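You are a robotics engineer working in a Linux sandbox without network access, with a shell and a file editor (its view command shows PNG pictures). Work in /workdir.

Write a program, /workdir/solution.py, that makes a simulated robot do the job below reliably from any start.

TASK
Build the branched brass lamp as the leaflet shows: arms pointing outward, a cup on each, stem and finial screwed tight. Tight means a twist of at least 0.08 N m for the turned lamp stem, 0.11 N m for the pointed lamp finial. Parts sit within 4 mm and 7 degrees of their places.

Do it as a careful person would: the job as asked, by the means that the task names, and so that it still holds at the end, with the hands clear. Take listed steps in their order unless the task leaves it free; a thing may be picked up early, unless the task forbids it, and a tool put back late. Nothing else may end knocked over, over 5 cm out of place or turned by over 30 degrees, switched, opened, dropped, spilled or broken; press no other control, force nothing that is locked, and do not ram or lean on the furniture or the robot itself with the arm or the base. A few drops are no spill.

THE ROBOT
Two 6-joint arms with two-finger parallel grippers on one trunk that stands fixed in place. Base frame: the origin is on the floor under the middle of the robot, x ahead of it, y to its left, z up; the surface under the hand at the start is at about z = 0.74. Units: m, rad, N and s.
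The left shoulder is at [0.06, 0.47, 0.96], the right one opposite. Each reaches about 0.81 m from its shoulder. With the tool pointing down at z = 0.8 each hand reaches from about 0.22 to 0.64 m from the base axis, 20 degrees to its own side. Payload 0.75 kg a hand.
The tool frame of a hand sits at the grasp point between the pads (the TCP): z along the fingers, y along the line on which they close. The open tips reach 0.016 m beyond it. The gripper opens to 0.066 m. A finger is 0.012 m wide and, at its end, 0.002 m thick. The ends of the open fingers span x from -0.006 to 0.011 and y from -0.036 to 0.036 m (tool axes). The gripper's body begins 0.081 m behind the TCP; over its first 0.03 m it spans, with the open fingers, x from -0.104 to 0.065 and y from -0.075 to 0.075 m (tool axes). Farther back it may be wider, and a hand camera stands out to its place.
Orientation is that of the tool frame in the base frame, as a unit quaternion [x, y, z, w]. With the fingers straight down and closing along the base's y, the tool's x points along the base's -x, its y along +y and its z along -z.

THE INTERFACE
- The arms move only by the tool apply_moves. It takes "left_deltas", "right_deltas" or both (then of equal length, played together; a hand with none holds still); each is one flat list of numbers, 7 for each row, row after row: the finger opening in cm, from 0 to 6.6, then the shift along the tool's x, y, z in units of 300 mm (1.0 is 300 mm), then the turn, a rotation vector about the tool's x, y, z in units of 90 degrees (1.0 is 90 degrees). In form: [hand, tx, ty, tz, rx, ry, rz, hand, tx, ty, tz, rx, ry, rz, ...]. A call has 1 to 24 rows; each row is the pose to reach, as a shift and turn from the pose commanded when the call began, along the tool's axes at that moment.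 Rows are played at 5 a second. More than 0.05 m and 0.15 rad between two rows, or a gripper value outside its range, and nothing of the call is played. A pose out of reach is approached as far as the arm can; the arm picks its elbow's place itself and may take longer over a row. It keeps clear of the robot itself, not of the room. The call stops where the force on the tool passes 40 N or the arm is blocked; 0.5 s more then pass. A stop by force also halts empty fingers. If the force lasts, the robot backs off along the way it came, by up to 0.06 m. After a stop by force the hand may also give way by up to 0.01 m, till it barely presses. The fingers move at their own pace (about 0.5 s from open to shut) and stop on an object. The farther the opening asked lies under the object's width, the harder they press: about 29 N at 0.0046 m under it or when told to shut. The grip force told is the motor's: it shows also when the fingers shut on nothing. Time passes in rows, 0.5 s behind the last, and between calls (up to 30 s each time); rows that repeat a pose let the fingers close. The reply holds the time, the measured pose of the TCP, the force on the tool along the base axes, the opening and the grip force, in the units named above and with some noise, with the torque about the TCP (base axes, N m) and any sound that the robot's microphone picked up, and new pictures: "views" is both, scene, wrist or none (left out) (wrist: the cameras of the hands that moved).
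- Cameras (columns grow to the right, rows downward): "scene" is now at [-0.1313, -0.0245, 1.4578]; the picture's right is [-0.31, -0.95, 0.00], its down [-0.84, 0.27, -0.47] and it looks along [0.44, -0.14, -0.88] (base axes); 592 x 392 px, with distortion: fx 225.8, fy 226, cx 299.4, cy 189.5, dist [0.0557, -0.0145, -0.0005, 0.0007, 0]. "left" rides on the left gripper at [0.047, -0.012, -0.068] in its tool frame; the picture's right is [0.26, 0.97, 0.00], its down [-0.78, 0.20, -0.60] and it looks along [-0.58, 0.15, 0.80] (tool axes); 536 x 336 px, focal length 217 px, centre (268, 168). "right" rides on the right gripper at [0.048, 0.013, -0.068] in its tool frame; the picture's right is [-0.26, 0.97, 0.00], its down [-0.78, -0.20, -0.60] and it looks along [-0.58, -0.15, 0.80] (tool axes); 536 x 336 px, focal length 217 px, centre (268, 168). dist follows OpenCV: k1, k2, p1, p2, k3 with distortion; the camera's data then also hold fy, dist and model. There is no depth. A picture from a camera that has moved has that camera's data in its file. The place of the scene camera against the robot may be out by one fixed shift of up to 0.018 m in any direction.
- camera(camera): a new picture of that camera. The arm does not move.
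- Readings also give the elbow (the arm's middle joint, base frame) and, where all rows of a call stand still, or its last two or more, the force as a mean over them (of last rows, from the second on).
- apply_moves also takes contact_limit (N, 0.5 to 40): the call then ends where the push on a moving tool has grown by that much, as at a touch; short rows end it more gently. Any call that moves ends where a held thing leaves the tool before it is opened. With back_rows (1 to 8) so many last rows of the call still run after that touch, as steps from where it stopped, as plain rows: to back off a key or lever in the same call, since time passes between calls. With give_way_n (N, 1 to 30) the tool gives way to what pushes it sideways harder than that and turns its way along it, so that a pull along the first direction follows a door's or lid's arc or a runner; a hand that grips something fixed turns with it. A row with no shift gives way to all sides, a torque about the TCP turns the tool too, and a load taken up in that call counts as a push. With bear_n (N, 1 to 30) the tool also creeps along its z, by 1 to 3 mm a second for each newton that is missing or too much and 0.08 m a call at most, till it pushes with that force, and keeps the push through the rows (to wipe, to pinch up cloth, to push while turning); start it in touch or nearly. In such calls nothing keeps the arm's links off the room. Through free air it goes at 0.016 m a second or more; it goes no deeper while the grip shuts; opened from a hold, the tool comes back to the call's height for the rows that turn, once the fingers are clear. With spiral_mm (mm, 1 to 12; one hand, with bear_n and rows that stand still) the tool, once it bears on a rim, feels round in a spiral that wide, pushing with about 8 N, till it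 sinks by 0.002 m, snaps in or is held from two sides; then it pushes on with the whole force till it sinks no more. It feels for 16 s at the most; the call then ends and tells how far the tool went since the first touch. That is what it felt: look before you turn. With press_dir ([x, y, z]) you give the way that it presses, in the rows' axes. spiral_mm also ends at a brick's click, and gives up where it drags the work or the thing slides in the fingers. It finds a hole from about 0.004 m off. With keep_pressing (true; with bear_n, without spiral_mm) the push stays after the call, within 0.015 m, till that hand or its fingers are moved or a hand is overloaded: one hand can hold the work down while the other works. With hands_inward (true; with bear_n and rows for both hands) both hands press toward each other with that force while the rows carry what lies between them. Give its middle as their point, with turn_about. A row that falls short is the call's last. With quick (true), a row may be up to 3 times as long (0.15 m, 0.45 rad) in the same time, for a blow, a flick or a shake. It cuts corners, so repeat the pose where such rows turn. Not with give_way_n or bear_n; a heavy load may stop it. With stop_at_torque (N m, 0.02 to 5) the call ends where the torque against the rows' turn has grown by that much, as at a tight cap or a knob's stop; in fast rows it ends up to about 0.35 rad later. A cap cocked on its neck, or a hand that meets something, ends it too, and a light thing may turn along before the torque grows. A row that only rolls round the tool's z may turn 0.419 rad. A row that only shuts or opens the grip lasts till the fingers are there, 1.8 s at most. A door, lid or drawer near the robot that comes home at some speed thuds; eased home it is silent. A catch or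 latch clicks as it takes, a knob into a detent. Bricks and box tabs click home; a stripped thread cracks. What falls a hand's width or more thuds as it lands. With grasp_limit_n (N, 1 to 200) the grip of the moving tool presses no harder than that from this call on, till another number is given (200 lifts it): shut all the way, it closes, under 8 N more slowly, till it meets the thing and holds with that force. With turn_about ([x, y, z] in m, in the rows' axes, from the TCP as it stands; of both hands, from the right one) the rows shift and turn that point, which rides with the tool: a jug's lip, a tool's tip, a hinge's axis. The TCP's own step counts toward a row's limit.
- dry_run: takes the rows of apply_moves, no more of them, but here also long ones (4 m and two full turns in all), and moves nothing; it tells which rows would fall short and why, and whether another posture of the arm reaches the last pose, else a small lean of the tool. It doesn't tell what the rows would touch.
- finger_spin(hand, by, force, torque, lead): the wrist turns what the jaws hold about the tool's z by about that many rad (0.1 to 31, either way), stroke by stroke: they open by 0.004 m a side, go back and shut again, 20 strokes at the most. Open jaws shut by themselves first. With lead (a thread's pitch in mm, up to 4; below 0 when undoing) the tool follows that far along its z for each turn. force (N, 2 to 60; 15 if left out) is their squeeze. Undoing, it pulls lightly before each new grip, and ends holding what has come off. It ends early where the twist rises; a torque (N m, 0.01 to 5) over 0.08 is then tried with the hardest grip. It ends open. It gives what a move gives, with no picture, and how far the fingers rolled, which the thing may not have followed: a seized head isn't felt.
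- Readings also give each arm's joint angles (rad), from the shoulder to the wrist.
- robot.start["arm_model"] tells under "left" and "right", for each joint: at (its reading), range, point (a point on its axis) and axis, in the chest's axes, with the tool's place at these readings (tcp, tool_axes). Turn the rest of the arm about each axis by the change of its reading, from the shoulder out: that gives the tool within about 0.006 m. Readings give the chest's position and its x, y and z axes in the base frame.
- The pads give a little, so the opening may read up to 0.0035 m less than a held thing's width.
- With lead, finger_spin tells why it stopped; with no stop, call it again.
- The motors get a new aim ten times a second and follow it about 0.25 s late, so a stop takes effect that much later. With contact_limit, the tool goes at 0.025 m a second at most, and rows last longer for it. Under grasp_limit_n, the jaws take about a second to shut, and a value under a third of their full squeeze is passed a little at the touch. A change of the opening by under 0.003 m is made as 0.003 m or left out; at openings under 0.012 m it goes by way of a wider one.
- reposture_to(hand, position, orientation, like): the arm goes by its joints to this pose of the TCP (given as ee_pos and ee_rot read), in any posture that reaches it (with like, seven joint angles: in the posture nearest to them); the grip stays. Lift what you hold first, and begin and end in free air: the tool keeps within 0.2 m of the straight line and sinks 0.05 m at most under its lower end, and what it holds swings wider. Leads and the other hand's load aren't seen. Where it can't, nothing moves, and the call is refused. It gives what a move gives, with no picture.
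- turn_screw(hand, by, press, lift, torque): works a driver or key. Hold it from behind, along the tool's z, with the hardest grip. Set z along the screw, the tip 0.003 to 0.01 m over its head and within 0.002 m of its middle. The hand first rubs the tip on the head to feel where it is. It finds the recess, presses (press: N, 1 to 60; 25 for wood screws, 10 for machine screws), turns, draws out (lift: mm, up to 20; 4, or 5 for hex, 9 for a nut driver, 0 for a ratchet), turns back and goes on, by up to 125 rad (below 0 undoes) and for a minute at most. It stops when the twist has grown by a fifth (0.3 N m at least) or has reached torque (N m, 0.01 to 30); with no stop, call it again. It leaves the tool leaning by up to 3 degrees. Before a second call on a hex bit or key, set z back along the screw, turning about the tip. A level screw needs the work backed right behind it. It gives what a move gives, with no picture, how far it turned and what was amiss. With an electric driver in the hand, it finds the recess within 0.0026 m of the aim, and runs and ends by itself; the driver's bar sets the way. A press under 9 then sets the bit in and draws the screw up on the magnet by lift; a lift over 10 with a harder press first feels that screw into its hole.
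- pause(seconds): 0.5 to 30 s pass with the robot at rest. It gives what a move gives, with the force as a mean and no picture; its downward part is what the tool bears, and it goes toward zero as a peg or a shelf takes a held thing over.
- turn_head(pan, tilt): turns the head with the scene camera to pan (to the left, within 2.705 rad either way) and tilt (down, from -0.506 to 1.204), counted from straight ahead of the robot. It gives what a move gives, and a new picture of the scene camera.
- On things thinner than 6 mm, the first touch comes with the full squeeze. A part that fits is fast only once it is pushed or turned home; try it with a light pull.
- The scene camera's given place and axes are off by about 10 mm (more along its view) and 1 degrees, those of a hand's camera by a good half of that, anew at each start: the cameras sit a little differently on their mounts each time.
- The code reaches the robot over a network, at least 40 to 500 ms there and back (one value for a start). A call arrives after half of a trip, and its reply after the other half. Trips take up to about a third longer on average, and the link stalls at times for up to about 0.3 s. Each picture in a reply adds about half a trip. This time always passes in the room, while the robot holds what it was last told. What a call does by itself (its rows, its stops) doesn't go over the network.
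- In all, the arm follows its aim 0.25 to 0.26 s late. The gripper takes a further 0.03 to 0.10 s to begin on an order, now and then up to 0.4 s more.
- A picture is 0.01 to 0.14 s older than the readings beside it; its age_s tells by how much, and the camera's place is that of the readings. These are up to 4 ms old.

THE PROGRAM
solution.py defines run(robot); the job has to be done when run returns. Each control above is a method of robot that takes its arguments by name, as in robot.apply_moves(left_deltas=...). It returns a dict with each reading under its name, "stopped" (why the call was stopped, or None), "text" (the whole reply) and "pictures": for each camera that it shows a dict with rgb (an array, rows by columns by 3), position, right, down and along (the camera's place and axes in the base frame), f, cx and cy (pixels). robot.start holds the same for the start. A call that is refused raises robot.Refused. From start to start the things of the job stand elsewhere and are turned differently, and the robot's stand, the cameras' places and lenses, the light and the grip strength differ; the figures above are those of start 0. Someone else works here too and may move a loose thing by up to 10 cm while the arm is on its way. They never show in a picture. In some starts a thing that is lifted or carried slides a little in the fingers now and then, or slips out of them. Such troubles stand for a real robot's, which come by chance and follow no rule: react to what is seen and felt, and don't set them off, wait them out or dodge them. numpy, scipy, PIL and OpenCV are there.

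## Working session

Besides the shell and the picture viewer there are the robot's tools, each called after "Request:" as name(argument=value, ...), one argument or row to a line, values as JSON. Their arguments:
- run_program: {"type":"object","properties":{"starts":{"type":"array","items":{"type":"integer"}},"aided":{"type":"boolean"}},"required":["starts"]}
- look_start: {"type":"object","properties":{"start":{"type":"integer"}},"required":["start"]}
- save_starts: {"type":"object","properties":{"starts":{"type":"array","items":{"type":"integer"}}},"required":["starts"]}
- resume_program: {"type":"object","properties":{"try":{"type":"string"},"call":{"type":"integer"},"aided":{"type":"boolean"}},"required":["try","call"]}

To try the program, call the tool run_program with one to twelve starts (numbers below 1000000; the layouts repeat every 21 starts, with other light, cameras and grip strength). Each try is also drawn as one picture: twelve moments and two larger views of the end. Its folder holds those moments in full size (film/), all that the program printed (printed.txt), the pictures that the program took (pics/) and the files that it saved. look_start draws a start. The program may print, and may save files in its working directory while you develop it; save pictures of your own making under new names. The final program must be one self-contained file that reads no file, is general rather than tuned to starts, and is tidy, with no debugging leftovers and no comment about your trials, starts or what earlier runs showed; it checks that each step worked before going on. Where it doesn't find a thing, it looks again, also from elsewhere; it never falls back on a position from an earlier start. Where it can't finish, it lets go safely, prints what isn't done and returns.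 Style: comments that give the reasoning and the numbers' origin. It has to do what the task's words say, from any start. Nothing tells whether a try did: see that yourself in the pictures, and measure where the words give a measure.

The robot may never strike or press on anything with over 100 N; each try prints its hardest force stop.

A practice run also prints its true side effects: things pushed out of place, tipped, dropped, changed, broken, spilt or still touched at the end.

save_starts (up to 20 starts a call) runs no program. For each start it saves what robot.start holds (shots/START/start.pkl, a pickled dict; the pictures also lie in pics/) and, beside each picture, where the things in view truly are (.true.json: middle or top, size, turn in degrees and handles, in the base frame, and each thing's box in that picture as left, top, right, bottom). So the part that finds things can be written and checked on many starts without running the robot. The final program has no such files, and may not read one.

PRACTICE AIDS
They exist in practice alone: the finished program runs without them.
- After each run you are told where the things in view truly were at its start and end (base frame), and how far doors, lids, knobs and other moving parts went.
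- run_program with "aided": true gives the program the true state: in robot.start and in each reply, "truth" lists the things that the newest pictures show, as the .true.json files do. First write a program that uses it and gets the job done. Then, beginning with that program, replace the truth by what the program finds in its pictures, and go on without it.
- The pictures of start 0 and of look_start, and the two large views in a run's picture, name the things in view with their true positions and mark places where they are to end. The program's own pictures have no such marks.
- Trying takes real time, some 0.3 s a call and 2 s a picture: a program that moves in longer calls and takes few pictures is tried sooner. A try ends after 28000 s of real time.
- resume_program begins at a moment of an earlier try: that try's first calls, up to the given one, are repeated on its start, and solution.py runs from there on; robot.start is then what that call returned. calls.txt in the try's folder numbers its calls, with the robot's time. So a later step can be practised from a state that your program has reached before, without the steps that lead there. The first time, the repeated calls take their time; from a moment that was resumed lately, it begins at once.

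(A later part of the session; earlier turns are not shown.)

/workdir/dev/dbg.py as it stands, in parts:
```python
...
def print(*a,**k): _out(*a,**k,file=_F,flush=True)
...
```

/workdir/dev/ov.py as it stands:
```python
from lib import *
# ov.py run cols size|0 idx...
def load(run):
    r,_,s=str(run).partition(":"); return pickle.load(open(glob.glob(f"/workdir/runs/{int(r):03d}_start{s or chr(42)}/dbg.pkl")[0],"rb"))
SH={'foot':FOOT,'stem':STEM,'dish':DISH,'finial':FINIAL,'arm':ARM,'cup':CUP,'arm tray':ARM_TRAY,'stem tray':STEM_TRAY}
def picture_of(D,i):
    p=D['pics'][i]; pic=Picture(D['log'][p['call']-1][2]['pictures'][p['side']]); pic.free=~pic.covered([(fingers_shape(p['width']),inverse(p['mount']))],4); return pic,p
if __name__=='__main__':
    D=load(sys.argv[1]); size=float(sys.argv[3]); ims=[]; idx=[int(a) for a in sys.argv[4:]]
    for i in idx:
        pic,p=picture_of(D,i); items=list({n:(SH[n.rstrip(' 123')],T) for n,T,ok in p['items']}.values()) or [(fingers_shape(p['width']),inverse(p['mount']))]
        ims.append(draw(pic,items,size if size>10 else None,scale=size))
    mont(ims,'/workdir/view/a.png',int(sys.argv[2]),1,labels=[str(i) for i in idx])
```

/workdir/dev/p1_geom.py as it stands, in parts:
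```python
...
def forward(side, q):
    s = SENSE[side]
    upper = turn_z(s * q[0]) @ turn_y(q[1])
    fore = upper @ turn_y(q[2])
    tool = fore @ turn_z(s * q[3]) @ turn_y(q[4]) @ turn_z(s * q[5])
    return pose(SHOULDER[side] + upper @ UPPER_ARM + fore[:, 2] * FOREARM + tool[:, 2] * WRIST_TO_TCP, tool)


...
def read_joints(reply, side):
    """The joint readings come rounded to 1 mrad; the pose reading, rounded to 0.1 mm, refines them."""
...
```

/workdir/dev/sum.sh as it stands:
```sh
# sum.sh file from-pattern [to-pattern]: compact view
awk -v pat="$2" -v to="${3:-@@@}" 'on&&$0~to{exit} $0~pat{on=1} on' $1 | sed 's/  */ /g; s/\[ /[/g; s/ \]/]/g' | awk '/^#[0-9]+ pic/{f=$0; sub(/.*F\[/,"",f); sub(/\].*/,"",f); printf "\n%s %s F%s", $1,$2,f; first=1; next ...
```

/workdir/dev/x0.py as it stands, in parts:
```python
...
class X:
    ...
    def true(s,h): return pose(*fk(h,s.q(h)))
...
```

```bash
cd /workdir; sh dev/sum.sh runs/029_start3/dbg.txt "shift foot" | head -60; echo; echo ======; sh dev/sum.sh runs/029_start4/dbg.txt "pick dish" | head -70
```

```text
== #41 shift foot cpu9
#43 pic16 F-8.8, -8.0, -0.7 | foot ok m0.88 err[-0.1 -4.7 0.5] tilt 0 yaw-0
#47 pic17 F1.7, 1.3, 1.9 | foot ok m0.83 err[-0.3 -4.9 0.5] tilt 0 yaw-0
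TROUBLE the fingers closed to 28.4 mm on the foot
== #50 shift foot cpu9
#52 pic18 F2.7, 3.3, -2.5 | foot ok m0.84 err[-0.1 -3.9 0.6] tilt 0 yaw-0
#55 pic19 F-1.9, -2.1, 1.2 | foot ok m0.84 err[-0.3 -3.9 0.5] tilt 0 yaw-0
TROUBLE the fingers closed to 28.4 mm on the foot
== #58 shift foot cpu9
#60 pic20 F0.3, 0.1, -4.1 | foot ok m0.84 err[-0.4 -3.9 0.7] tilt 0 yaw-0
#63 pic21 F0.2, 0.6, 1.9 | foot ok m0.82 err[-0.6 -3.9 0.6] tilt 0 yaw-0
TROUBLE the fingers closed to 28.4 mm on the foot
== #66 shift foot cpu9
#68 pic22 F0.1, -0.6, -4.8 | foot ok m0.84 err[-0.6 -4. 0.8] tilt 0 yaw-0
#72 pic23 F-0.2, 0.3, 1.8 | foot ok m0.85 err[-0.8 -4.1 0.7] tilt 0 yaw-0
 #79 apply_moves stopped in row 3 (right hand): the force on the tool passed its limit stops so far: 1, the hardest at 40 N | stopped in row 3 (right 
TROUBLE the right arm was stopped: stopped in row 3 (right hand): the force on the tool passed its limit at 40 N (the readings are from after the stop
Traceback (most recent call last):
 File "solution.py", line 1433, in run
 try: globals().get('main',lambda j:j.run() if hasattr(j,'run') else j.build())(job)
 ~~~~~~~~~~~~~~~~~~~~~~~~~~~~~~~~~~~~~~~~~~~~~~~~~~~~~~~~~~~~~~~~~~~~~~~~~^^^^^
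 File "solution.py", line 1458, in main
 again(j,j.fetch_tray); again(j,j.place_foot)
 ~~~~~^^^^^^^^^^^^^^^^
 File "solution.py", line 1455, in again
 raise Trouble('gave up')
<run_path>.Trouble: gave up

offsets [-0.6 -0. -0.2 3.3 -0.8 -2.1] [0.4 -0.3 0.7 -1.8 0. 0.4] calls 84 pics 24 cpu10

======

== #387 pick dish cpu45
#389 pic136 F-5.1, -1.4, 1.1 | stem tray ok m0.56 err[-1.9 -7.5 -2.3] tilt 0
#394 pic137 F1.2, 0.2, 6.2 | dish ok m0.88 err[-7.7 -6.7 1.2] tilt 0
#397 pic138 F-0.4, 0.2, -5.4 | dish ok m0.91 err[-7.6 -7.2 0.6] tilt 0
== #397 insert dish cpu46
 #398 apply_moves stopped in row 15 (right hand): the held thing left the tool; the comm heard: thud | stopped in row 15 (right hand): the held thing 
TROUBLE the right arm was stopped: stopped in row 15 (right hand): the held thing left the tool; the commanded pose is now the measured one
== #400 pick dish cpu46
#402 pic139 F-4.9, 0.1, 1.3 | stem tray ok m0.59 err[-2.1 -7.3 -2.3] tilt 0 | dish NO m0.01
== #402 find dish cpu46
#404 pic140 F6.2, 1.0, -0.6 | stem tray ok m0.69 err[-1.9 -7.3 -2.3] tilt 0 | dish NO m0.05
#406 pic141 F-5.8, -3.3, 0.1 | dish ok m0.95 err[-3. -7.6 2.9] tilt 0
#411 pic142 F-1.2, -1.3, 2.3 | dish ok m0.92 err[-3. -7. 2.4] tilt 0
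#413 pic143 F0.8, 0.1, 3.1 | dish ok m0.92 err[-3.2 -7. 2.3] tilt 0
 #416 apply_moves stopped in row 1 (right hand): the held thing left the tool; the comma stopped in row 1 (right hand): the held thing left the tool; 
#416 pic144 F0.4, 1.8, -0.1 | dish NO m0.28 | dish NO m0.97
== #416 insert dish cpu48
TROUBLE the dish has slipped out of the fingers
== #419 pick dish cpu48
#421 pic145 F-5.6, -0.9, 1.0 | stem tray ok m0.62 err[-3.4 -7.2 -2.4] tilt 0 | dish NO m0.01
== #421 find dish cpu49
#423 pic146 F6.4, 0.0, -0.6 | stem tray ok m0.69 err[-3.1 -7.2 -2.4] tilt 0 | dish NO m0.05
#425 pic147 F-4.2, -1.4, 1.3 | dish ok m0.95 err[-3.7 -7.6 2.8] tilt 0
#428 pic148 F1.1, 0.9, 4.0 | dish ok m0.93 err[-4.1 -7.7 2.4] tilt 0
#431 pic149 F0.1, 0.8, -5.9 | dish ok m0.97 err[-3.6 -7.4 2.6] tilt 0
== #431 insert dish cpu50
#433 pic150 F-4.3, -11.4, -3.8 | dish ok m0.46 err[-0.5 -7. 10.4] tilt 5 | stem NO m0.00 | arm 1 NO m0.00 | arm 2 NO m0.00
#435 pic151 F1.1, 2.4, 2.1 | dish ok m0.47 tilt 6 SEAT[1.6 -2.7 47.9][1.4 0.2] | stem NO m0.00 | arm 1 NO m0.00 | arm 2 NO m0.00
#439 pic152 F5.1, 12.1, 1.3 | dish NO m0.45 | stem NO m0.00 | arm 1 NO m0.00 | arm 2 NO m0.00
#443 pic153 F0.4, -0.1, 1.3 | dish ok m0.91 tilt 1 SEAT[-0.7 -0.3 35.6][0.8 0.3] | stem NO m0.00 | arm 1 NO m0.00 | arm 2 NO m0.00
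== #443 lower dish cpu52
#445 pic154 F0.2, 1.4, 0.8 | dish ok m0.91 tilt 1 SEAT[0.4 -0.4 34.8][0.6 0.3] | stem NO m0.00 | arm 1 NO m0.00 | arm 2 NO m0.00
#447 pic155 F-0.5, -0.3, 3.2 | dish ok m0.92 tilt 1 SEAT[0.2 -0.3 34.][0.8 0.4] | stem NO m0.00 | arm 1 NO m0.00 | arm 2 NO m0.00
#449 pic156 F0.3, 1.5, 3.9 | dish ok m0.92 tilt 3 SEAT[0.5 -0.5 33.6][2.5 0.9] | stem NO m0.00 | arm 1 NO m0.00 | arm 2 NO m0.00
#452 pic157 F5.3, 10.5, -0.2 | dish ok m0.87 tilt 0 SEAT[-0.3 0.2 35.3][0.1 0.1] | stem NO m0.00 | arm 1 NO m0.00 | arm 2 NO m0.00
== #452 lower dish cpu53
#454 pic158 F3.4, 8.4, -0.2 | dish ok m0.90 tilt 0 SEAT[0.8 -0.9 35.7][-0.1 0.] | stem NO m0.00 | arm 1 NO m0.00 | arm 2 NO m0.00
#456 pic159 F4.5, 8.2, 2.9 | dish ok m0.89 tilt 0 SEAT[0.6 -0.7 34.8][-0.1 -0.1] | stem NO m0.00 | arm 1 NO m0.00 | arm 2 NO m0.00
#458 pic160 F4.4, 8.7, 3.1 | dish ok m0.88 tilt 0 SEAT[1. -0.7 34.9][-0.2 -0.] | stem NO m0.00 | arm 1 NO m0.00 | arm 2 NO m0.00
#463 pic161 F4.6, 9.7, -0.4 | dish ok m0.89 tilt 0 SEAT[-0.5 -0.8 35.8][-0.1 0.3] | stem NO m0.00 | arm 1 NO m0.00 | arm 2 NO m0.00
== #463 lower dish cpu53
#465 pic162 F4.7, 10.5, 0.8 | dish ok m0.90 tilt 0 SEAT[-0.7 -0.8 33.9][-0.1 0.3] | stem NO m0.00 | arm 1 NO m0.00 | arm 2 NO m0.00
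#467 pic163 F5.3, 9.7, 0.4 | dish ok m0.89 tilt 0 SEAT[-0.4 -0.5 32.6][-0.2 0.2] | stem NO m0.00 | arm 1 NO m0.00 | arm 2 NO m0.00
#469 pic164 F5.8, 11.0, 0.4 | dish ok m0.89 tilt 0 SEAT[-0.9 -0.7 29.8][-0. 0.3] | stem NO m0.00 | arm 1 NO m0.00 | arm 2 NO m0.00
#471 pic165 F4.6, 8.0, -0.6 | dish ok m0.90 tilt 0 SEAT[-0.7 -0.6 29.4][-0. 0.3] | stem NO m0.00 | arm 1 NO m0.00 | arm 2 NO m0.00
== #471 lower dish cpu54
#473 pic166 F1.7, 3.4, -1.3 | dish ok m0.89 tilt 0 SEAT[-0.3 0.1 27.9][-0.1 -0.2] | stem NO m0.00 | arm 1 NO m0.00 | arm 2 NO m0.00
#475 pic167 F0.9, 1.3, -1.4 | dish ok m0.90 tilt 0 SEAT[-0.2 0.1 27.8][-0.1 -0.2] | stem NO m0.00 | arm 1 NO m0.00 | arm 2 NO m0.00
== #477 inspect dish cpu55
#478 pic168 F3.2, 3.8, -0.9 | foot ok m1.00 err[-1.2 -7. 0.7] tilt 0 yaw-0 | stem NO m0.00 | arm 1 NO m0.00 | arm 2 NO m0.00 | arm 3 NO m0.00
== #478 pick finial cpu55
#480 pic169 F-5.2, -0.2, 1.3 | stem tray ok m0.67 err[-3.8 -6.7 -2.5] tilt 0
#484 pic170 F-1.2, 0.1, 2.3 | finial ok m0.83 err[-4.1 -7.8 -1.2] tilt 0
#487 pic171 F0.4, 0.7, -5.1 | finial ok m0.89 err[-5.1 -7.6 -0.2] tilt 0
== #487 insert finial cpu56
#490 pic172 F-3.5, -11.1, -4.4 | finial ok m0.91 tilt 2 SEAT[-15.6 46.7 29.4][1. 2.2] | stem NO m0.00 | arm 1 NO m0.00
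#492 pic173 F7.2, 12.2, 0.6 | finial ok m0.85 tilt 0 SEAT[-0.3 -2.1 23.4][0.3 0.] | stem NO m0.00 | arm 1 NO m0.00 | arm 2 NO m0.00
#496 pic174 F0.2, 1.5, -1.6 | finial ok m0.78 tilt 2 SEAT[-0.2 -0. 23.1][-1.8 -0.5] | stem NO m0.00 | arm 1 NO m0.00 | arm 3 NO m0.00
#499 pic175 F5.9, 11.4, 1.5 | finial ok m0.89 tilt 0 SEAT[0.2 -0.3 14.2][0. 0.] | stem NO m0.00 | arm 1 NO m0.00 | arm 3 NO m0.00
== #499 lower finial cpu57
#501 pic176 F4.2, 9.0, -0.2 | finial ok m0.84 tilt 3 SEAT[-1.7 -1.2 11.4][2.8 1.3] | stem NO m0.00 | arm 1 NO m0.00 | arm 2 NO m0.00
#503 pic177 F1.9, 3.5, -1.5 | finial ok m0.85 tilt 3 SEAT[-1.8 -1.1 11.3][2.8 1.3] | stem NO m0.00 | arm 1 NO m0.00
#505 pic178 F-2.6, -5.9, -3.1 | finial ok m0.84 tilt 3 SEAT[-0.3 -1. 12.9][2.4 1.3] | stem NO m0.00 | arm 1 NO m0.00 | arm 3 NO m0.00
#509 pic179 F3.3, 6.4, 1.1 | finial ok m0.87 tilt 0 SEAT[-0.4 -0. 13.7][0.3 -0.4] | stem NO m0.00 | arm 1 NO m0.00
== #509 lower finial cpu57
#511 pic180 F-0.7, -0.3, -1.0 | finial ok m0.84 tilt 0 SEAT[-0.2 -0.8 12.8][0.2 -0.5] | stem NO m0.00 | arm 1 NO m0.00
#513 pic181 F3.6, 6.4, 5.1 | finial ok m0.89 tilt 1 SEAT[-0.3 -0.9 12.2][0.9 -0.4] | stem NO m0.00 | arm 1 NO m0.00
#515 pic182 F2.0, 5.8, 1.8 | finial ok m0.83 tilt 5 SEAT[-1.7 -0.9 11.1][4.6 0.6] | stem NO m0.00 | arm 1 NO m0.00
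#517 pic183 F-1.9, -2.0, 0.4 | finial ok m0.90 tilt 5 SEAT[-1.8 -1. 10.9][4.7 0.6] | stem NO m0.00 | arm 1 NO m0.00
```

```bash
cd /workdir; sh dev/sum.sh runs/029_start5/dbg.txt "pick dish" | head -50
```

```text
== #407 pick dish cpu43
#409 pic141 F-4.2, 0.0, 1.0 | stem tray ok m0.69 err[6.2 -2. -2.2] tilt 0
#414 pic142 F-3.8, -0.5, 3.2 | dish NO m0.83
TROUBLE the dish isn't between the fingers
== #416 pick dish cpu43
#418 pic143 F0.2, -0.5, -5.0 | stem tray ok m0.70 err[6.4 -2.1 -2.2] tilt 0
#421 pic144 F1.8, 0.0, 6.1 | dish ok m0.91 err[3.9 -1.1 1.5] tilt 0
#424 pic145 F0.3, -0.6, -6.3 | dish ok m0.94 err[4. -1.3 1.] tilt 0
== #424 insert dish cpu44
#427 pic146 F-3.5, -10.9, -3.4 | dish ok m0.91 err[4.5 -3.9 2.1] tilt 3 | stem NO m0.00 | arm 1 NO m0.00 | arm 2 NO m0.00
#429 pic147 F5.4, 10.0, -0.5 | dish ok m0.90 tilt 1 SEAT[-1.1 -3.1 46.5][0.6 -0.2] | stem NO m0.00 | arm 1 NO m0.00 | arm 2 NO m0.00
#431 pic148 F3.5, 7.2, -0.8 | dish ok m0.93 tilt 1 SEAT[-0.3 -0.2 35.8][0.1 0.1] | stem NO m0.00 | arm 1 NO m0.00 | arm 2 NO m0.00
== #431 lower dish cpu44
#433 pic149 F4.8, 10.4, -0.9 | dish ok m0.92 tilt 1 SEAT[-0.1 -0.2 33.3][0. 0.1] | stem NO m0.00 | arm 1 NO m0.00 | arm 2 NO m0.00
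#435 pic150 F3.6, 6.3, 0.7 | dish ok m0.93 tilt 1 SEAT[0.1 -0.5 33.5][-0. 0.1] | stem NO m0.00 | arm 1 NO m0.00 | arm 2 NO m0.00
#437 pic151 F4.6, 8.8, 3.7 | dish ok m0.91 tilt 1 SEAT[-0. -0.7 33.2][1. -0.5] | stem NO m0.00 | arm 1 NO m0.00 | arm 2 NO m0.00
#441 pic152 F-1.2, -1.1, 0.3 | dish ok m0.92 tilt 1 SEAT[0.3 -0. 35.8][0.3 -0.] | stem NO m0.00 | arm 1 NO m0.00 | arm 2 NO m0.00
== #441 lower dish cpu45
#443 pic153 F0.5, 1.3, 0.8 | dish ok m0.92 tilt 1 SEAT[0.2 -0.2 33.4][0.3 0.] | stem NO m0.00 | arm 1 NO m0.00
#445 pic154 F0.3, 1.3, 2.1 | dish ok m0.91 tilt 1 SEAT[0.3 -0.3 34.1][0.2 0.1] | stem NO m0.00 | arm 1 NO m0.00 | arm 2 NO m0.00
#447 pic155 F0.4, 2.7, 1.5 | dish ok m0.93 tilt 2 SEAT[-0.2 -0.3 30.9][1.3 -0.4] | stem NO m0.00 | arm 1 NO m0.00 | arm 2 NO m0.00
#449 pic156 F-0.1, 0.5, 2.0 | dish ok m0.93 tilt 1 SEAT[-0.4 -0.3 30.2][1.3 -0.5] | stem NO m0.00 | arm 1 NO m0.00 | arm 2 NO m0.00
#451 pic157 F0.3, 1.0, 1.6 | dish ok m0.93 tilt 2 SEAT[-1.1 -0.3 27.2][1.5 -0.5] | stem NO m0.00 | arm 1 NO m0.00 | arm 2 NO m0.00
== #451 lower dish cpu46
#453 pic158 F-0.2, 0.5, 1.9 | dish ok m0.92 tilt 2 SEAT[-0.4 -0.2 25.3][1.4 -0.5] | stem NO m0.00 | arm 1 NO m0.00
#455 pic159 F-0.3, -1.1, 3.0 | dish ok m0.94 tilt 2 SEAT[-0.5 -0.1 21.1][1.5 -0.4] | stem NO m0.00 | arm 1 NO m0.00 | arm 2 NO m0.00
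#457 pic160 F-0.8, -1.6, 1.9 | dish ok m0.94 tilt 2 SEAT[-0.6 0. 16.2][1.5 -0.4] | stem NO m0.00 | arm 1 NO m0.00
#459 pic161 F-2.3, -4.6, 2.7 | dish ok m0.94 tilt 2 SEAT[-0.9 0.1 12.5][1.7 -0.6] | stem NO m0.00 | arm 1 NO m0.00
#461 pic162 F-1.0, -3.8, 2.8 | dish ok m0.93 tilt 1 SEAT[-0.4 -0.1 8.5][1. -0.1] | stem NO m0.00 | arm 1 NO m0.00
#463 pic163 F-1.9, -3.1, 3.4 | dish ok m0.91 tilt 1 SEAT[0.2 -0.4 4.5][0.4 0.2] | stem NO m0.00 | arm 1 NO m0.00
#465 pic164 F0.4, 0.1, 10.8 | dish ok m0.92 tilt 1 SEAT[0.1 -0.5 2.2][0.3 0.1] | arm 1 NO m0.00
#467 pic165 F-1.2, -4.4, 11.6 | dish ok m0.93 tilt 0 SEAT[0.6 -0.2 1.1][0.2 0.1] | arm 1 NO m0.00
TROUBLE apply_moves was refused: row 1 steps farther than a row can; nothing moved
 1 steps farther than a row can; nothing moved

During handling of the above exception, another exception occurred:

Traceback (most recent call last):
 File "solution.py", line 225, in apply
 return self.link.call("apply_moves", **{self.side + "_deltas": deltas}, **options)
 ~~~~~~~~~~~~~~^^^^^^^^^^^^^^^^^^^^^^^^^^^^^^^^^^^^^^^^^^^^^^^^^^^^^^^^^^^^^
 File "solution.py", line 1385, in _logcall
 o=_call(s,name,**k); LOG.append((name,k,o)); STATE['truth']=o.get('truth') or STATE.get('truth')
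 File "solution.py", line 161, in call
 raise Trouble(f"{name} was refused: {refusal}")
<run_path>.Trouble: apply_moves was refused: row 1 steps farther than a row can; nothing moved

offsets [-0.6 0.2 -0.5 1.9 -0.8 2.9] [0.9 0.2 0.1 -2.6 -1.7 1.6] calls 469 pics 166 cpu48
```

View /workdir/runs/029_start4/film.png

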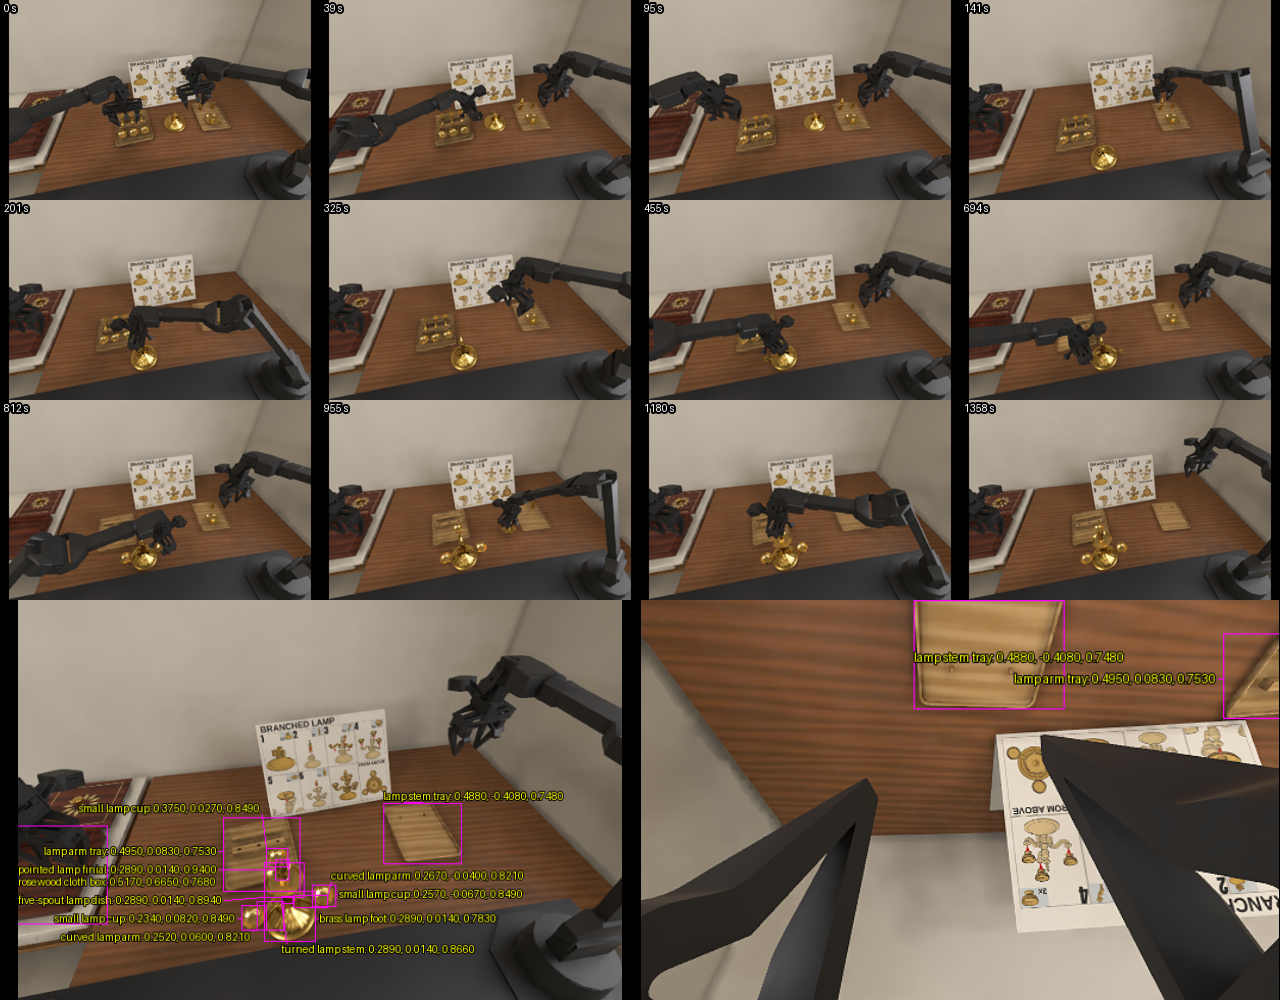

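```bash
cd /workdir/dev; cat > t1.py <<'EOF'
from ov import *
import sys
np.set_printoptions(precision=2,suppress=True,linewidth=170)
D=load(sys.argv[1]); side=sys.argv[2]
for i in range(int(sys.argv[3]),int(sys.argv[4])+1):
    n,k,o=D['log'][i-1]
    d=np.reshape(k.get(side+'_deltas',np.zeros(7)),(-1,7))
    q=read_joints(o,side); T=forward(side,q)
    print(i,n[:5],len(d),'last',(d[-1,1:4]*300).round(1),'pos',(T[:3,3]*1e3).round(1),'lean',round(np.degrees(np.arccos(-T[2,2])),1),'F',o[side+'_ft_force'],'M',o[side+'_wrist_torque'],'w',round(o[side+'_gripper_width']*1e3,1),o[side+'_grasp_force'],'q2',q[2].round(2),(o['stopped'] or '')[:30])
EOF
python3 t1.py 29:3 right 71 82; echo; python3 t1.py 29:4 right 393 400;echo; python3 t1.py 29:4 right 412 417; echo; grep -n "shift foot" ../runs/029_start[45]/dbg.txt; python3 t1.py 29:5 right 465 469
```

```text
71 apply 15 last [-1.3 -0.4 -1.2] pos [536.2 -49.  836. ] lean 23.0 F [-0.8, -1.1, 2.1] M [-0.15, 0.14, -0.01] w 66.1 0.1 q2 0.97 
72 apply 1 last [0. 0. 0.] pos [536.2 -49.  836. ] lean 23.0 F [-0.2, 0.3, 1.8] M [-0.13, 0.09, 0.01] w 66.1 0.0 q2 0.97 
73 apply 2 last [0. 0. 0.] pos [536.6 -48.9 835.9] lean 23.1 F [-5.0, -3.6, 1.5] M [0.12, -0.13, -0.01] w 7.4 24.7 q2 0.97 
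74 apply 3 last [-18.1   1.4 -27.2] pos [535.2 -49.9 836. ] lean 22.5 F [2.2, 1.0, -10.7] M [0.14, -0.16, -0.02] w 7.4 25.2 q2 0.97 
75 apply 3 last [-4.  -0.4 -6.1] pos [533.1 -51.5 836.7] lean 21.6 F [4.6, 4.5, -12.0] M [-0.07, 0.17, 0.03] w 7.4 25.1 q2 0.96 
76 apply 3 last [-4.  -0.6 -3.1] pos [535.  -49.9 836.4] lean 22.5 F [6.6, 6.5, -13.3] M [0.1, -0.02, -0.04] w 7.4 24.5 q2 0.97 
77 apply 3 last [-4.4 -0.3 -6.7] pos [535.6 -51.1 836.2] lean 22.3 F [8.3, 7.6, -14.5] M [-0.02, -0.03, -0.01] w 7.4 25.2 q2 0.97 
78 apply 3 last [-5.   1.7 -5.8] pos [536.  -50.3 837.4] lean 22.5 F [11.3, 9.8, -16.8] M [-0.1, 0.09, -0.02] w 7.4 24.9 q2 0.96 
79 apply 24 last [162.2 189.1 -51.6] pos [532.2 -55.6 835.3] lean 22.5 F [-12.8, -11.1, 0.7] M [0.07, 0.0, 0.02] w 7.4 24.8 q2 1.02 stopped in row 3 (right hand):
80 apply 2 last [0. 0. 0.] pos [534.4 -52.8 838.6] lean 23.4 F [-7.1, -7.0, 1.0] M [0.01, -0.1, 0.01] w 66.1 0.1 q2 1.01 
81 apply 2 last [-29.8   2.5 -57.8] pos [535.4 -50.8 884.4] lean 23.8 F [0.3, -0.4, -3.7] M [0.11, -0.07, -0.05] w 66.1 0.0 q2 0.95 
82 apply 2 last [0. 0. 0.] pos [535.4 -50.8 884.8] lean 23.8 F [-0.5, -0.8, -3.2] M [0.09, -0.12, 0.01] w 66.1 0.0 q2 0.94 

393 apply 15 last [ 8.1 -2.5  2.9] pos [ 444.8 -408.3  772.5] lean 3.4 F [0.6, 0.5, 5.9] M [-0.07, 0.2, 0.05] w 65.5 0.0 q2 1.94 
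394 apply 1 last [0. 0. 0.] pos [ 444.8 -408.3  772.5] lean 3.4 F [1.2, 0.2, 6.2] M [-0.04, 0.2, 0.07] w 65.5 0.1 q2 1.94 
395 apply 2 last [0. 0. 0.] pos [ 444.3 -408.7  770.8] lean 3.8 F [0.3, 0.7, 4.1] M [-0.05, -0.14, 0.02] w 20.7 33.2 q2 1.94 
396 apply 6 last [ -7.    5.8 -40.4] pos [ 443.3 -407.7  797. ] lean 4.2 F [-0.7, -0.2, -6.3] M [0.04, -0.18, -0.05] w 20.0 33.4 q2 1.94 
397 apply 1 last [0. 0. 0.] pos [ 443.2 -407.7  796.9] lean 4.2 F [-0.4, 0.2, -5.4] M [0.07, -0.15, -0.03] w 20.0 32.8 q2 1.94 
398 apply 24 last [ 273.6  397.8 -131.9] pos [ 344.7 -212.4  969.1] lean 4.7 F [-1.1, -1.0, 0.9] M [0.04, -0.02, -0.01] w 0.0 23.1 q2 1.72 stopped in row 15 (right hand)
399 apply 2 last [0. 0. 0.] pos [ 344.5 -212.1  969.1] lean 4.8 F [0.5, 1.0, 0.1] M [-0.07, 0.01, -0.01] w 66.0 0.0 q2 1.72 
400 apply 2 last [  1.9   4.7 -52.5] pos [ 344.3 -212.7 1012.2] lean 4.9 F [0.7, 0.2, -3.3] M [0.06, -0.15, 0.01] w 66.0 0.0 q2 1.61 

412 apply 14 last [ 4.7 -0.6  2.4] pos [ 401.3 -236.1  768.4] lean 3.6 F [-0.2, 0.6, 3.7] M [-0.08, 0.15, 0.02] w 65.8 0.1 q2 1.85 
413 apply 1 last [0. 0. 0.] pos [ 401.3 -236.1  768.4] lean 3.6 F [0.8, 0.1, 3.1] M [-0.06, 0.15, 0.05] w 65.8 0.0 q2 1.85 
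414 apply 2 last [0. 0. 0.] pos [ 401.  -235.3  767.5] lean 4.0 F [0.8, 0.8, 5.4] M [-0.2, 0.14, -0.04] w 20.5 32.9 q2 1.85 
415 apply 6 last [ -7.2   5.1 -40.5] pos [ 399.  -234.7  794.9] lean 4.5 F [0.0, 0.0, -5.1] M [0.13, -0.14, -0.02] w 20.9 0.1 q2 1.85 
416 apply 1 last [0. 0. 0.] pos [ 399.3 -235.2  794.5] lean 4.2 F [0.4, 1.8, -0.1] M [0.03, 0.04, -0.01] w 0.0 25.6 q2 1.85 stopped in row 1 (right hand):
417 apply 21 last [  10.3  340.5 -165.9] pos [222.2  40.  983.4] lean 5.3 F [0.9, 2.9, 1.4] M [-0.11, 0.04, -0.02] w 0.0 25.4 q2 0.76 

../runs/029_start4/dbg.txt:49:== #46 shift foot cpu9
../runs/029_start5/dbg.txt:45:== #39 shift foot cpu7
465 apply 1 last [0. 0. 0.] pos [283.5   5.1 908.7] lean 1.9 F [0.4, 0.1, 10.8] M [-0.15, 0.13, -0.01] w 20.3 33.1 q2 1.07 
466 apply 9 last [ 0.1 -0.1  4. ] pos [283.6   5.4 908.7] lean 1.9 F [-1.4, -3.4, 11.8] M [-0.21, 0.19, -0.02] w 20.3 33.1 q2 1.07 
467 apply 1 last [0. 0. 0.] pos [283.6   5.4 908.7] lean 1.9 F [-1.2, -4.4, 11.6] M [-0.19, 0.24, 0.05] w 20.3 32.8 q2 1.07 
468 apply 2 last [0. 0. 0.] pos [284.    5.  910.8] lean 1.9 F [1.3, 3.9, 3.3] M [-0.21, 0.12, 0.03] w 65.1 0.1 q2 1.07 
469 apply 2 last [0. 0. 0.] pos [284.    5.  910.8] lean 1.9 F [1.7, 2.7, 3.4] M [-0.16, 0.12, 0.0] w 65.1 0.1 q2 1.07 
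```

```bash
cd /workdir/dev; python3 t1.py 29:4 right 51 62 | cut -c1-150; echo; python3 t1.py 29:5 right 45 56| cut -c1-150; echo;  grep "shift foot" ../runs/028_start2/dbg.txt; python3 - <<'EOF'
import json,glob,numpy as np
for s in range(20):
    L=json.load(open(glob.glob(f'/workdir/shots/{s}/pics/*scene.true.json')[0])) if glob.glob(f'/workdir/shots/{s}/pics/*scene.true.json') else None
    if L is None: print(glob.glob(f'/workdir/shots/{s}/*')); break
    L=L if isinstance(L,list) else L.get('things',L)
    def g(k):
        x=[x for x in L if k in x['name']]; return np.array((x[0].get('centre') or x[0].get('middle'))[:2]) if x else np.array([np.nan]*2)
    f=g('foot'); print(s,f,round(float(np.hypot(f[0]-.06,f[1]+.47)),3),'armtray',g('arm tray'),'stemtray',g('stem tray'),'stem r',round(float(np.hypot(*(g('turned')-[.06,-.47]))),3),'fin r',round(float(np.hypot(*(g('finial')-[.06,-.47]))),3))
EOF
```

```text
51 apply 2 last [0. 0. 0.] pos [ 467.5 -178.7  834.4] lean 4.6 F [0.7, -0.1, 6.0] M [-0.14, 0.03, 0.01] w 7.1 33.0 q2 1.39 
52 apply 3 last [ -7.7   0.7 -26.1] pos [ 465.3 -180.   834.7] lean 4.5 F [2.4, 0.6, -11.6] M [0.21, -0.21, -0.05] w 7.1 33.1 q2 1.39 
53 apply 3 last [-2.2 -0.1 -7. ] pos [ 464.6 -180.5  837.2] lean 4.5 F [0.2, 0.7, -14.5] M [0.16, -0.19, -0.02] w 7.1 33.1 q2 1.38 
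54 apply 2 last [-1.4 -0.3 -3. ] pos [ 467.1 -179.   837.4] lean 4.6 F [9.5, 6.4, -14.1] M [-0.06, 0.1, -0.03] w 7.1 33.2 q2 1.38 
55 apply 2 last [ 0.4  0.6 -5. ] pos [ 466.8 -179.2  837.4] lean 4.5 F [13.2, 8.8, -16.8] M [0.15, -0.15, -0.03] w 7.1 33.3 q2 1.38 
56 apply 2 last [-1.   0.1 -5. ] pos [ 465.3 -179.9  837.5] lean 4.5 F [15.3, 11.0, -18.1] M [0.02, 0.08, 0.02] w 7.1 32.6 q2 1.38 
57 apply 24 last [ 28.2 210.8  21.8] pos [287.2 -73.  852.3] lean 3.6 F [-4.6, -6.8, -10.9] M [0.22, 0.03, -0.03] w 7.1 32.8 q2 1.63 
58 apply 8 last [-70.8  60.3   5.2] pos [286.7  19.3 851.8] lean 3.3 F [-6.2, -10.3, -9.7] M [0.23, -0.03, -0.02] w 7.1 32.8 q2 1.14 
59 apply 7 last [ 4.4 -0.9 21.2] pos [287.1  20.8 839.8] lean 4.5 F [-4.1, -10.4, -1.0] M [0.15, -0.15, -0.03] w 7.1 33.4 q2 1.14 
60 apply 3 last [3.8 4.6 6. ] pos [287.3  20.9 840. ] lean 5.0 F [-2.1, -10.0, 2.8] M [0.12, -0.19, 0.04] w 7.1 32.9 q2 1.14 
61 apply 3 last [2.6 2.5 6. ] pos [287.4  21.1 839.9] lean 5.0 F [-2.1, -10.7, 10.5] M [-0.01, -0.24, 0.02] w 7.1 33.1 q2 1.13 
62 apply 2 last [0. 0. 0.] pos [278.   25.2 833.8] lean 5.5 F [1.7, 1.7, 1.9] M [-0.16, 0.07, 0.02] w 66.0 0.1 q2 1.14 

45 apply 2 last [0. 0. 0.] pos [ 450.1 -219.5  833.5] lean 2.5 F [-2.1, -0.7, 3.3] M [0.24, -0.08, -0.05] w 7.0 32.9 q2 1.55 
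46 apply 3 last [ -7.4  -1.7 -26. ] pos [ 447.9 -221.5  833.4] lean 2.7 F [3.4, 2.4, -13.0] M [0.18, -0.26, 0.02] w 7.0 33.2 q2 1.55 
47 apply 3 last [-2.3 -0.3 -7.2] pos [ 447.3 -221.4  835.5] lean 3.0 F [2.0, 0.8, -15.7] M [0.1, -0.17, -0.04] w 7.0 32.8 q2 1.55 
48 apply 2 last [-3.  -2.3 -5.6] pos [ 448.8 -220.4  841. ] lean 2.7 F [2.8, 1.7, -14.9] M [-0.01, 0.21, 0.0] w 7.0 33.3 q2 1.55 
49 apply 24 last [-22.  198.2  20.4] pos [ 287.2 -118.2  842. ] lean 0.4 F [-4.2, -5.7, -8.8] M [0.18, -0.12, 0.05] w 7.0 32.7 q2 1.77 
50 apply 11 last [-111.2   61.     0.8] pos [288.    7.6 839.5] lean 0.9 F [-5.7, -10.0, -9.6] M [0.19, -0.04, 0.0] w 7.0 33.0 q2 1.15 
51 apply 4 last [ 3.1  3.2 12.1] pos [287.6  10.3 834.5] lean 2.0 F [-0.2, -1.8, -5.5] M [-0.08, 0.02, 0.02] w 7.0 32.7 q2 1.15 
52 apply 2 last [2.7 5.4 2.3] pos [286.6   9.6 834.4] lean 2.1 F [-2.2, -7.9, -1.5] M [0.09, 0.06, 0.06] w 7.0 32.7 q2 1.15 
53 apply 2 last [0.7 2.9 2.1] pos [286.7   9.6 834.4] lean 2.1 F [1.5, -2.4, 0.9] M [0.0, 0.03, 0.03] w 7.0 32.9 q2 1.15 
54 apply 2 last [0. 0. 0.] pos [278.2  14.2 834.4] lean 2.3 F [0.3, 0.9, 0.4] M [-0.19, 0.07, 0.01] w 65.9 0.1 q2 1.15 
55 apply 2 last [ -2.4  10.6 -69.3] pos [273.1  18.7 887.5] lean 2.4 F [0.9, 0.3, -4.6] M [0.15, -0.08, 0.02] w 65.9 0.1 q2 1.09 
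56 apply 2 last [0. 0. 0.] pos [273.   18.4 887.6] lean 2.3 F [0.1, 1.3, -3.1] M [0.19, -0.07, 0.01] w 65.9 0.2 q2 1.09 

== #53 shift foot cpu10
0 [ 0.445 -0.034] 0.582 armtray [0.489 0.195] stemtray [ 0.483 -0.262] stem r 0.542 fin r 0.506
1 [ 0.444 -0.23 ] 0.453 armtray [0.493 0.014] stemtray [ 0.493 -0.421] stem r 0.5 fin r 0.491
2 [ 0.501 -0.017] 0.632 armtray [0.542 0.217] stemtray [nan nan] stem r 0.587 fin r 0.578
3 [ 0.536 -0.046] 0.637 armtray [0.539 0.197] stemtray [ 0.546 -0.241] stem r 0.607 fin r 0.574
4 [ 0.468 -0.182] 0.499 armtray [0.483 0.066] stemtray [ 0.489 -0.408] stem r 0.498 fin r 0.486
5 [ 0.449 -0.22 ] 0.462 armtray [0.486 0.003] stemtray [ 0.481 -0.449] stem r 0.464 fin r 0.49
6 [ 0.471 -0.176] 0.505 armtray [0.479 0.072] stemtray [ 0.488 -0.378] stem r 0.503 fin r 0.49
7 [ 0.533 -0.144] 0.574 armtray [0.532 0.129] stemtray [ 0.534 -0.364] stem r 0.552 fin r 0.537
8 [ 0.528 -0.045] 0.632 armtray [0.53  0.163] stemtray [ 0.539 -0.276] stem r 0.582 fin r 0.569
9 [ 0.504 -0.013] 0.637 armtray [0.529 0.213] stemtray [nan nan] stem r 0.59 fin r 0.56
10 [ 0.498 -0.126] 0.557 armtray [0.529 0.112] stemtray [ 0.536 -0.368] stem r 0.554 fin r 0.533
11 [ 0.511 -0.047] 0.618 armtray [0.535 0.173] stemtray [ 0.54  -0.302] stem r 0.578 fin r 0.547
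12 [ 0.507 -0.033] 0.625 armtray [0.531 0.226] stemtray [ 0.535 -0.221] stem r 0.607 fin r 0.572
13 [ 0.531 -0.155] 0.567 armtray [0.535 0.051] stemtray [ 0.535 -0.407] stem r 0.543 fin r 0.533
14 [ 0.525 -0.008] 0.655 armtray [0.532 0.218] stemtray [ 0.541 -0.243] stem r 0.602 fin r 0.564
15 [ 0.5   -0.031] 0.622 armtray [0.535 0.22 ] stemtray [nan nan] stem r 0.599 fin r 0.575
16 [ 0.455 -0.148] 0.51 armtray [0.482 0.041] stemtray [ 0.496 -0.377] stem r 0.514 fin r 0.491
17 [ 0.462 -0.018] 0.605 armtray [0.485 0.22 ] stemtray [ 0.486 -0.268] stem r 0.541 fin r 0.511
18 [ 0.505 -0.17 ] 0.537 armtray [nan nan] stemtray [ 0.543 -0.382] stem r 0.554 fin r 0.548
19 [ 0.447 -0.146] 0.505 armtray [0.485 0.07 ] stemtray [nan nan] stem r 0.503 fin r 0.499
```

```bash
cd /workdir; cat > dev/sum.sh <<'EOF'
# sum.sh file from-pattern [to-pattern]: compact view
awk -v pat="$2" -v to="${3:-@@@}" 'on&&$0~to{exit} $0~pat{on=1} on' $1 | grep -v "NO m0.00" | sed 's/  */ /g; s/\[ /[/g; s/ \]/]/g' | awk '/^#[0-9]+ pic/{f=$0; sub(/.*F\[/,"",f); sub(/\].*/,"",f); gsub(/\.[0-9]/,"",f); printf "\n%s %s F%s", $1,$2,f; first=1; next} /^ (check|hunt)/{ if(first||$0~/ NO /){sub(/^ check/,""); sub(/ n[0-9]+ d\[[^]]*\]/,""); if($0~/SEAT/) sub(/ err\[[^]]*\]/,""); printf " |%s",$0}; first=0; next} {printf "\n%s",$0}' | cut -c1-130
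EOF
sh dev/sum.sh runs/029_start4/dbg.txt "pic183" "Traceback" | head -60; for s in 4 5; do sh dev/sum.sh runs/029_start$s/dbg.txt "insert stem" "screw"; done
```

```text
#517 pic183 F-1, -2, 0 | finial ok m0.90 tilt 5 SEAT[-1.8 -1. 10.9][4.7 0.6]
#522 pic184 F0, 2, 2 | finial ok m0.96 tilt 0 SEAT[-0.7 -0.4 13.][0.1 -0.]
== #522 lower finial cpu58
#524 pic185 F0, 1, 2 | finial ok m0.96 tilt 4 SEAT[-1.6 -1.2 11.][2.9 0.6]
#526 pic186 F-0, -0, 8 | finial ok m0.90 tilt 0 SEAT[-2.5 -0.7 9.8][3. -0.2]
#528 pic187 F-5, -9, 4 | finial ok m0.90 tilt 0 SEAT[-1.4 -0.5 9.6][0.5 -0.5]
#530 pic188 F-3, -8, 5 | finial ok m0.94 tilt 0 SEAT[-1.2 -0.6 9.4][0.1 -0.3]
#533 pic189 F0, 0, 1 | finial ok m0.88 tilt 2 SEAT[1.8 -0.2 15.1][-1.9 -0.9]
#535 pic190 F2, 2, 5 | finial ok m0.86 tilt 1 SEAT[0.9 0. 13.][-0.2 0.5]
== #535 lower finial cpu60
#537 pic191 F2, 4, 8 | finial ok m0.83 tilt 1 SEAT[1.6 0.1 13.2][-0.3 0.5]
#539 pic192 F3, 6, 11 | finial ok m0.94 tilt 2 SEAT[1.5 0.3 12.9][1.4 1.]
#543 pic193 F-0, 0, 1 | finial ok m0.97 tilt 1 SEAT[-0. 0.5 14.1][0.3 0.2]
== #543 lower finial cpu60
#545 pic194 F1, 4, 6 | finial ok m0.95 tilt 1 SEAT[-0. 0.3 11.6][0.3 0.3]
#547 pic195 F0, 1, 5 | finial ok m0.94 tilt 1 SEAT[0. 0.3 11.6][0.4 0.3]
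#549 pic196 F0, -1, 9 | finial ok m0.95 tilt 0 SEAT[-0. -0.5 9.1][-0.1 0.1]
#551 pic197 F0, 1, 10 | finial ok m0.94 tilt 0 SEAT[-0.7 -0.5 9.1][-0.1 -0.]
#553 pic198 F0, 0, 14 | finial ok m0.94 tilt 0 SEAT[-0.6 -0.4 9.6][-0.2 -0.]
#556 pic199 F1, 2, 2 | finial ok m0.95 tilt 1 SEAT[0.4 -1. 14.2][-1.5 -0.4]
#560 pic200 F-2, -4, -0 | finial ok m0.94 tilt 1 SEAT[-0.7 -0.6 11.6][0.5 -0.]
== #560 lower finial cpu62
#562 pic201 F-2, -4, 1 | finial ok m0.87 tilt 0 SEAT[-0.5 -0.5 9.][0.3 -0.]
#564 pic202 F-1, -3, 6 | finial ok m0.87 tilt 0 SEAT[-0.5 -0.7 8.6][0.3 -0.1]
#566 pic203 F-1, -2, 8 | finial ok m0.85 tilt 0 SEAT[-0.6 -0.6 8.4][0.3 -0.1]
#571 pic204 F3, 8, 5 | finial ok m0.86 tilt 1 SEAT[0.2 1.6 11.8][-1. -0.5]
#575 pic205 F5, 11, 0 | finial ok m0.86 tilt 0 SEAT[0.2 0.5 13.6][0.1 0.3]
== #575 lower finial cpu63
#577 pic206 F4, 11, 0 | finial ok m0.88 tilt 0 SEAT[1.2 0.6 13.8][-0.2 0.3]
#579 pic207 F3, 6, -0 | finial ok m0.91 tilt 0 SEAT[0.6 0.8 12.][-0.2 0.1]
#581 pic208 F0, 0, -2 | finial ok m0.88 tilt 0 SEAT[0.1 0.8 11.4][-0.2 -0.2]
#583 pic209 F1, 4, 0 | finial ok m0.89 tilt 0 SEAT[0.4 -0.1 10.8][-0.3 -0.2]
#586 pic210 F0, 1, 0 | finial ok m0.87 tilt 0 SEAT[-0.7 0.3 12.7][0.1 -0.2]
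== #586 lower finial cpu64
#588 pic211 F3, 6, 1 | finial ok m0.86 tilt 0 SEAT[-0.9 0.7 10.4][0.3 -0.2]
#590 pic212 F1, 3, 0 | finial ok m0.86 tilt 1 SEAT[-1. -0.9 9.4][0.6 0.1]
#592 pic213 F3, 5, 7 | finial ok m0.84 tilt 0 SEAT[-0.6 -0.9 8.6][0.2 -0.]
#594 pic214 F3, 4, 8 | finial ok m0.86 tilt 0 SEAT[-0.7 -0.9 8.2][0.4 -0.1]
#596 pic215 F2, 4, 10 | finial ok m0.85 tilt 0 SEAT[-0.4 -0.7 8.5][0.1 -0.1]
#599 pic216 F1, 3, 0 | finial ok m0.88 tilt 2 SEAT[1.1 -0. 14.3][-1.8 -0.8]
#603 pic217 F0, 2, 2 | finial ok m0.92 tilt 3 SEAT[-0.4 -0.6 12.5][2.9 0.8]
#607 pic218 F5, 11, 0 | finial ok m0.83 tilt 3 SEAT[1.2 -0.1 12.5][-2.5 -0.9]
== #607 lower finial cpu66
#609 pic219 F6, 11, 0 | finial ok m0.88 tilt 3 SEAT[0.5 -0.9 10.9][-2.6 -1.1]
#611 pic220 F4, 10, 1 | finial ok m0.87 tilt 3 SEAT[0.1 -0.5 10.2][-2.7 -1.2]
#613 pic221 F5, 8, 2 | finial ok m0.88 tilt 3 SEAT[0.1 -0.7 10.2][-2.8 -1.2]
TROUBLE the finial doesn't go onto its seat
== #616 pick finial cpu67
#618 pic222 F-7, -0, 0 | stem tray ok m0.66 err[-3.5 -6.6 -2.7] tilt 0 | finial NO m0.23
== #618 find finial cpu68
#620 pic223 F7, -0, -0 | stem tray ok m0.80 err[-3.5 -6.6 -2.7] tilt 0 | finial NO m0.12
TROUBLE the right hand has no way to take the finial
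== #622 pick finial cpu69
TROUBLE the right hand has no way to take the finial
== #624 pick finial cpu69
TROUBLE the right hand has no way to take the finial

== #75 insert stem cpu10
#77 pic23 F-2, -9, -3 | stem ok m0.81 err[-3.9 -5.7 2.1] tilt 2
#79 pic24 F2, 3, 0 | stem ok m0.79 tilt 0 SEAT[4.2 -2.6 24.3][0.2 0.]
#83 pic25 F-1, -2, -1 | stem ok m0.78 tilt 1 SEAT[0.1 -1.2 13.4][0.1 0.5]
#85 pic26 F-0, -1, -1 | stem ok m0.78 tilt 0 SEAT[-0.1 -0.2 14.3][0.1 0.1]
== #85 lower stem cpu11
#87 pic27 F1, 2, 0 | stem ok m0.81 tilt 0 SEAT[0.4 -0.1 13.1][-0.1 -0.1]
#89 pic28 F-0, -0, -0 | stem ok m0.76 tilt 0 SEAT[0.4 0.1 11.7][-0. -0.1]
#91 pic29 F1, 2, 0 | stem ok m0.77 tilt 0 SEAT[0.3 0.1 9.6][-0.1 -0.1]
#93 pic30 F-0, -0, 0 | stem ok m0.79 tilt 0 SEAT[0.6 -0. 8.6][-0.1 -0.]
#95 pic31 F0, 0, 0 | stem ok m0.82 tilt 0 SEAT[0.5 0.3 8.3][-0.1 -0.]
#97 pic32 F0, 1, 0 | stem ok m0.78 tilt 1 SEAT[-0.2 -0.4 4.8][0.4 0.6]
== #97 lower stem cpu13
#99 pic33 F1, -0, 6 | stem ok m0.80 tilt 0 SEAT[-0.1 -0.4 3.7][0.2 -0.1]
#101 pic34 F0, 0, 13 | stem ok m0.83 tilt 0 SEAT[0.1 -0.1 3.8][0.1 -0.1]
== #103 inspect stem cpu13
#104 pic35 F0, 0, -4 | foot ok m0.88 err[-3. -5.5 0.6] tilt 0 yaw-0

== #67 insert stem cpu8
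#69 pic21 F-2, -9, -1 | stem ok m0.87 err[1.9 -1.8 1.3] tilt 2
#71 pic22 F0, 0, 1 | stem ok m0.83 tilt 0 SEAT[4.8 -4.9 25.1][0.4 0.2]
#74 pic23 F0, -0, 0 | stem ok m0.82 tilt 0 SEAT[0.1 0. 12.6][0.4 -0.1]
== #74 lower stem cpu9
#76 pic24 F0, 0, 0 | stem ok m0.83 tilt 0 SEAT[0.4 -0. 12.8][0.3 -0.2]
#78 pic25 F-0, 0, -1 | stem ok m0.82 tilt 0 SEAT[-0.1 -0.7 8.5][0.3 -0.2]
#80 pic26 F-2, -3, 0 | stem ok m0.80 tilt 0 SEAT[0. -1.1 6.3][0.4 -0.]
== #80 lower stem cpu10
#82 pic27 F-0, -0, 3 | stem ok m0.78 tilt 0 SEAT[-0.2 -0.1 3.7][0.1 -0.1]
#84 pic28 F-2, -6, 6 | stem ok m0.80 tilt 0 SEAT[0. -0.2 3.8][0.1 0.]
== #86 inspect stem cpu10
#87 pic29 F0, 0, -4 | foot ok m0.87 err[2.8 -2.1 0.6] tilt 0 yaw0
```

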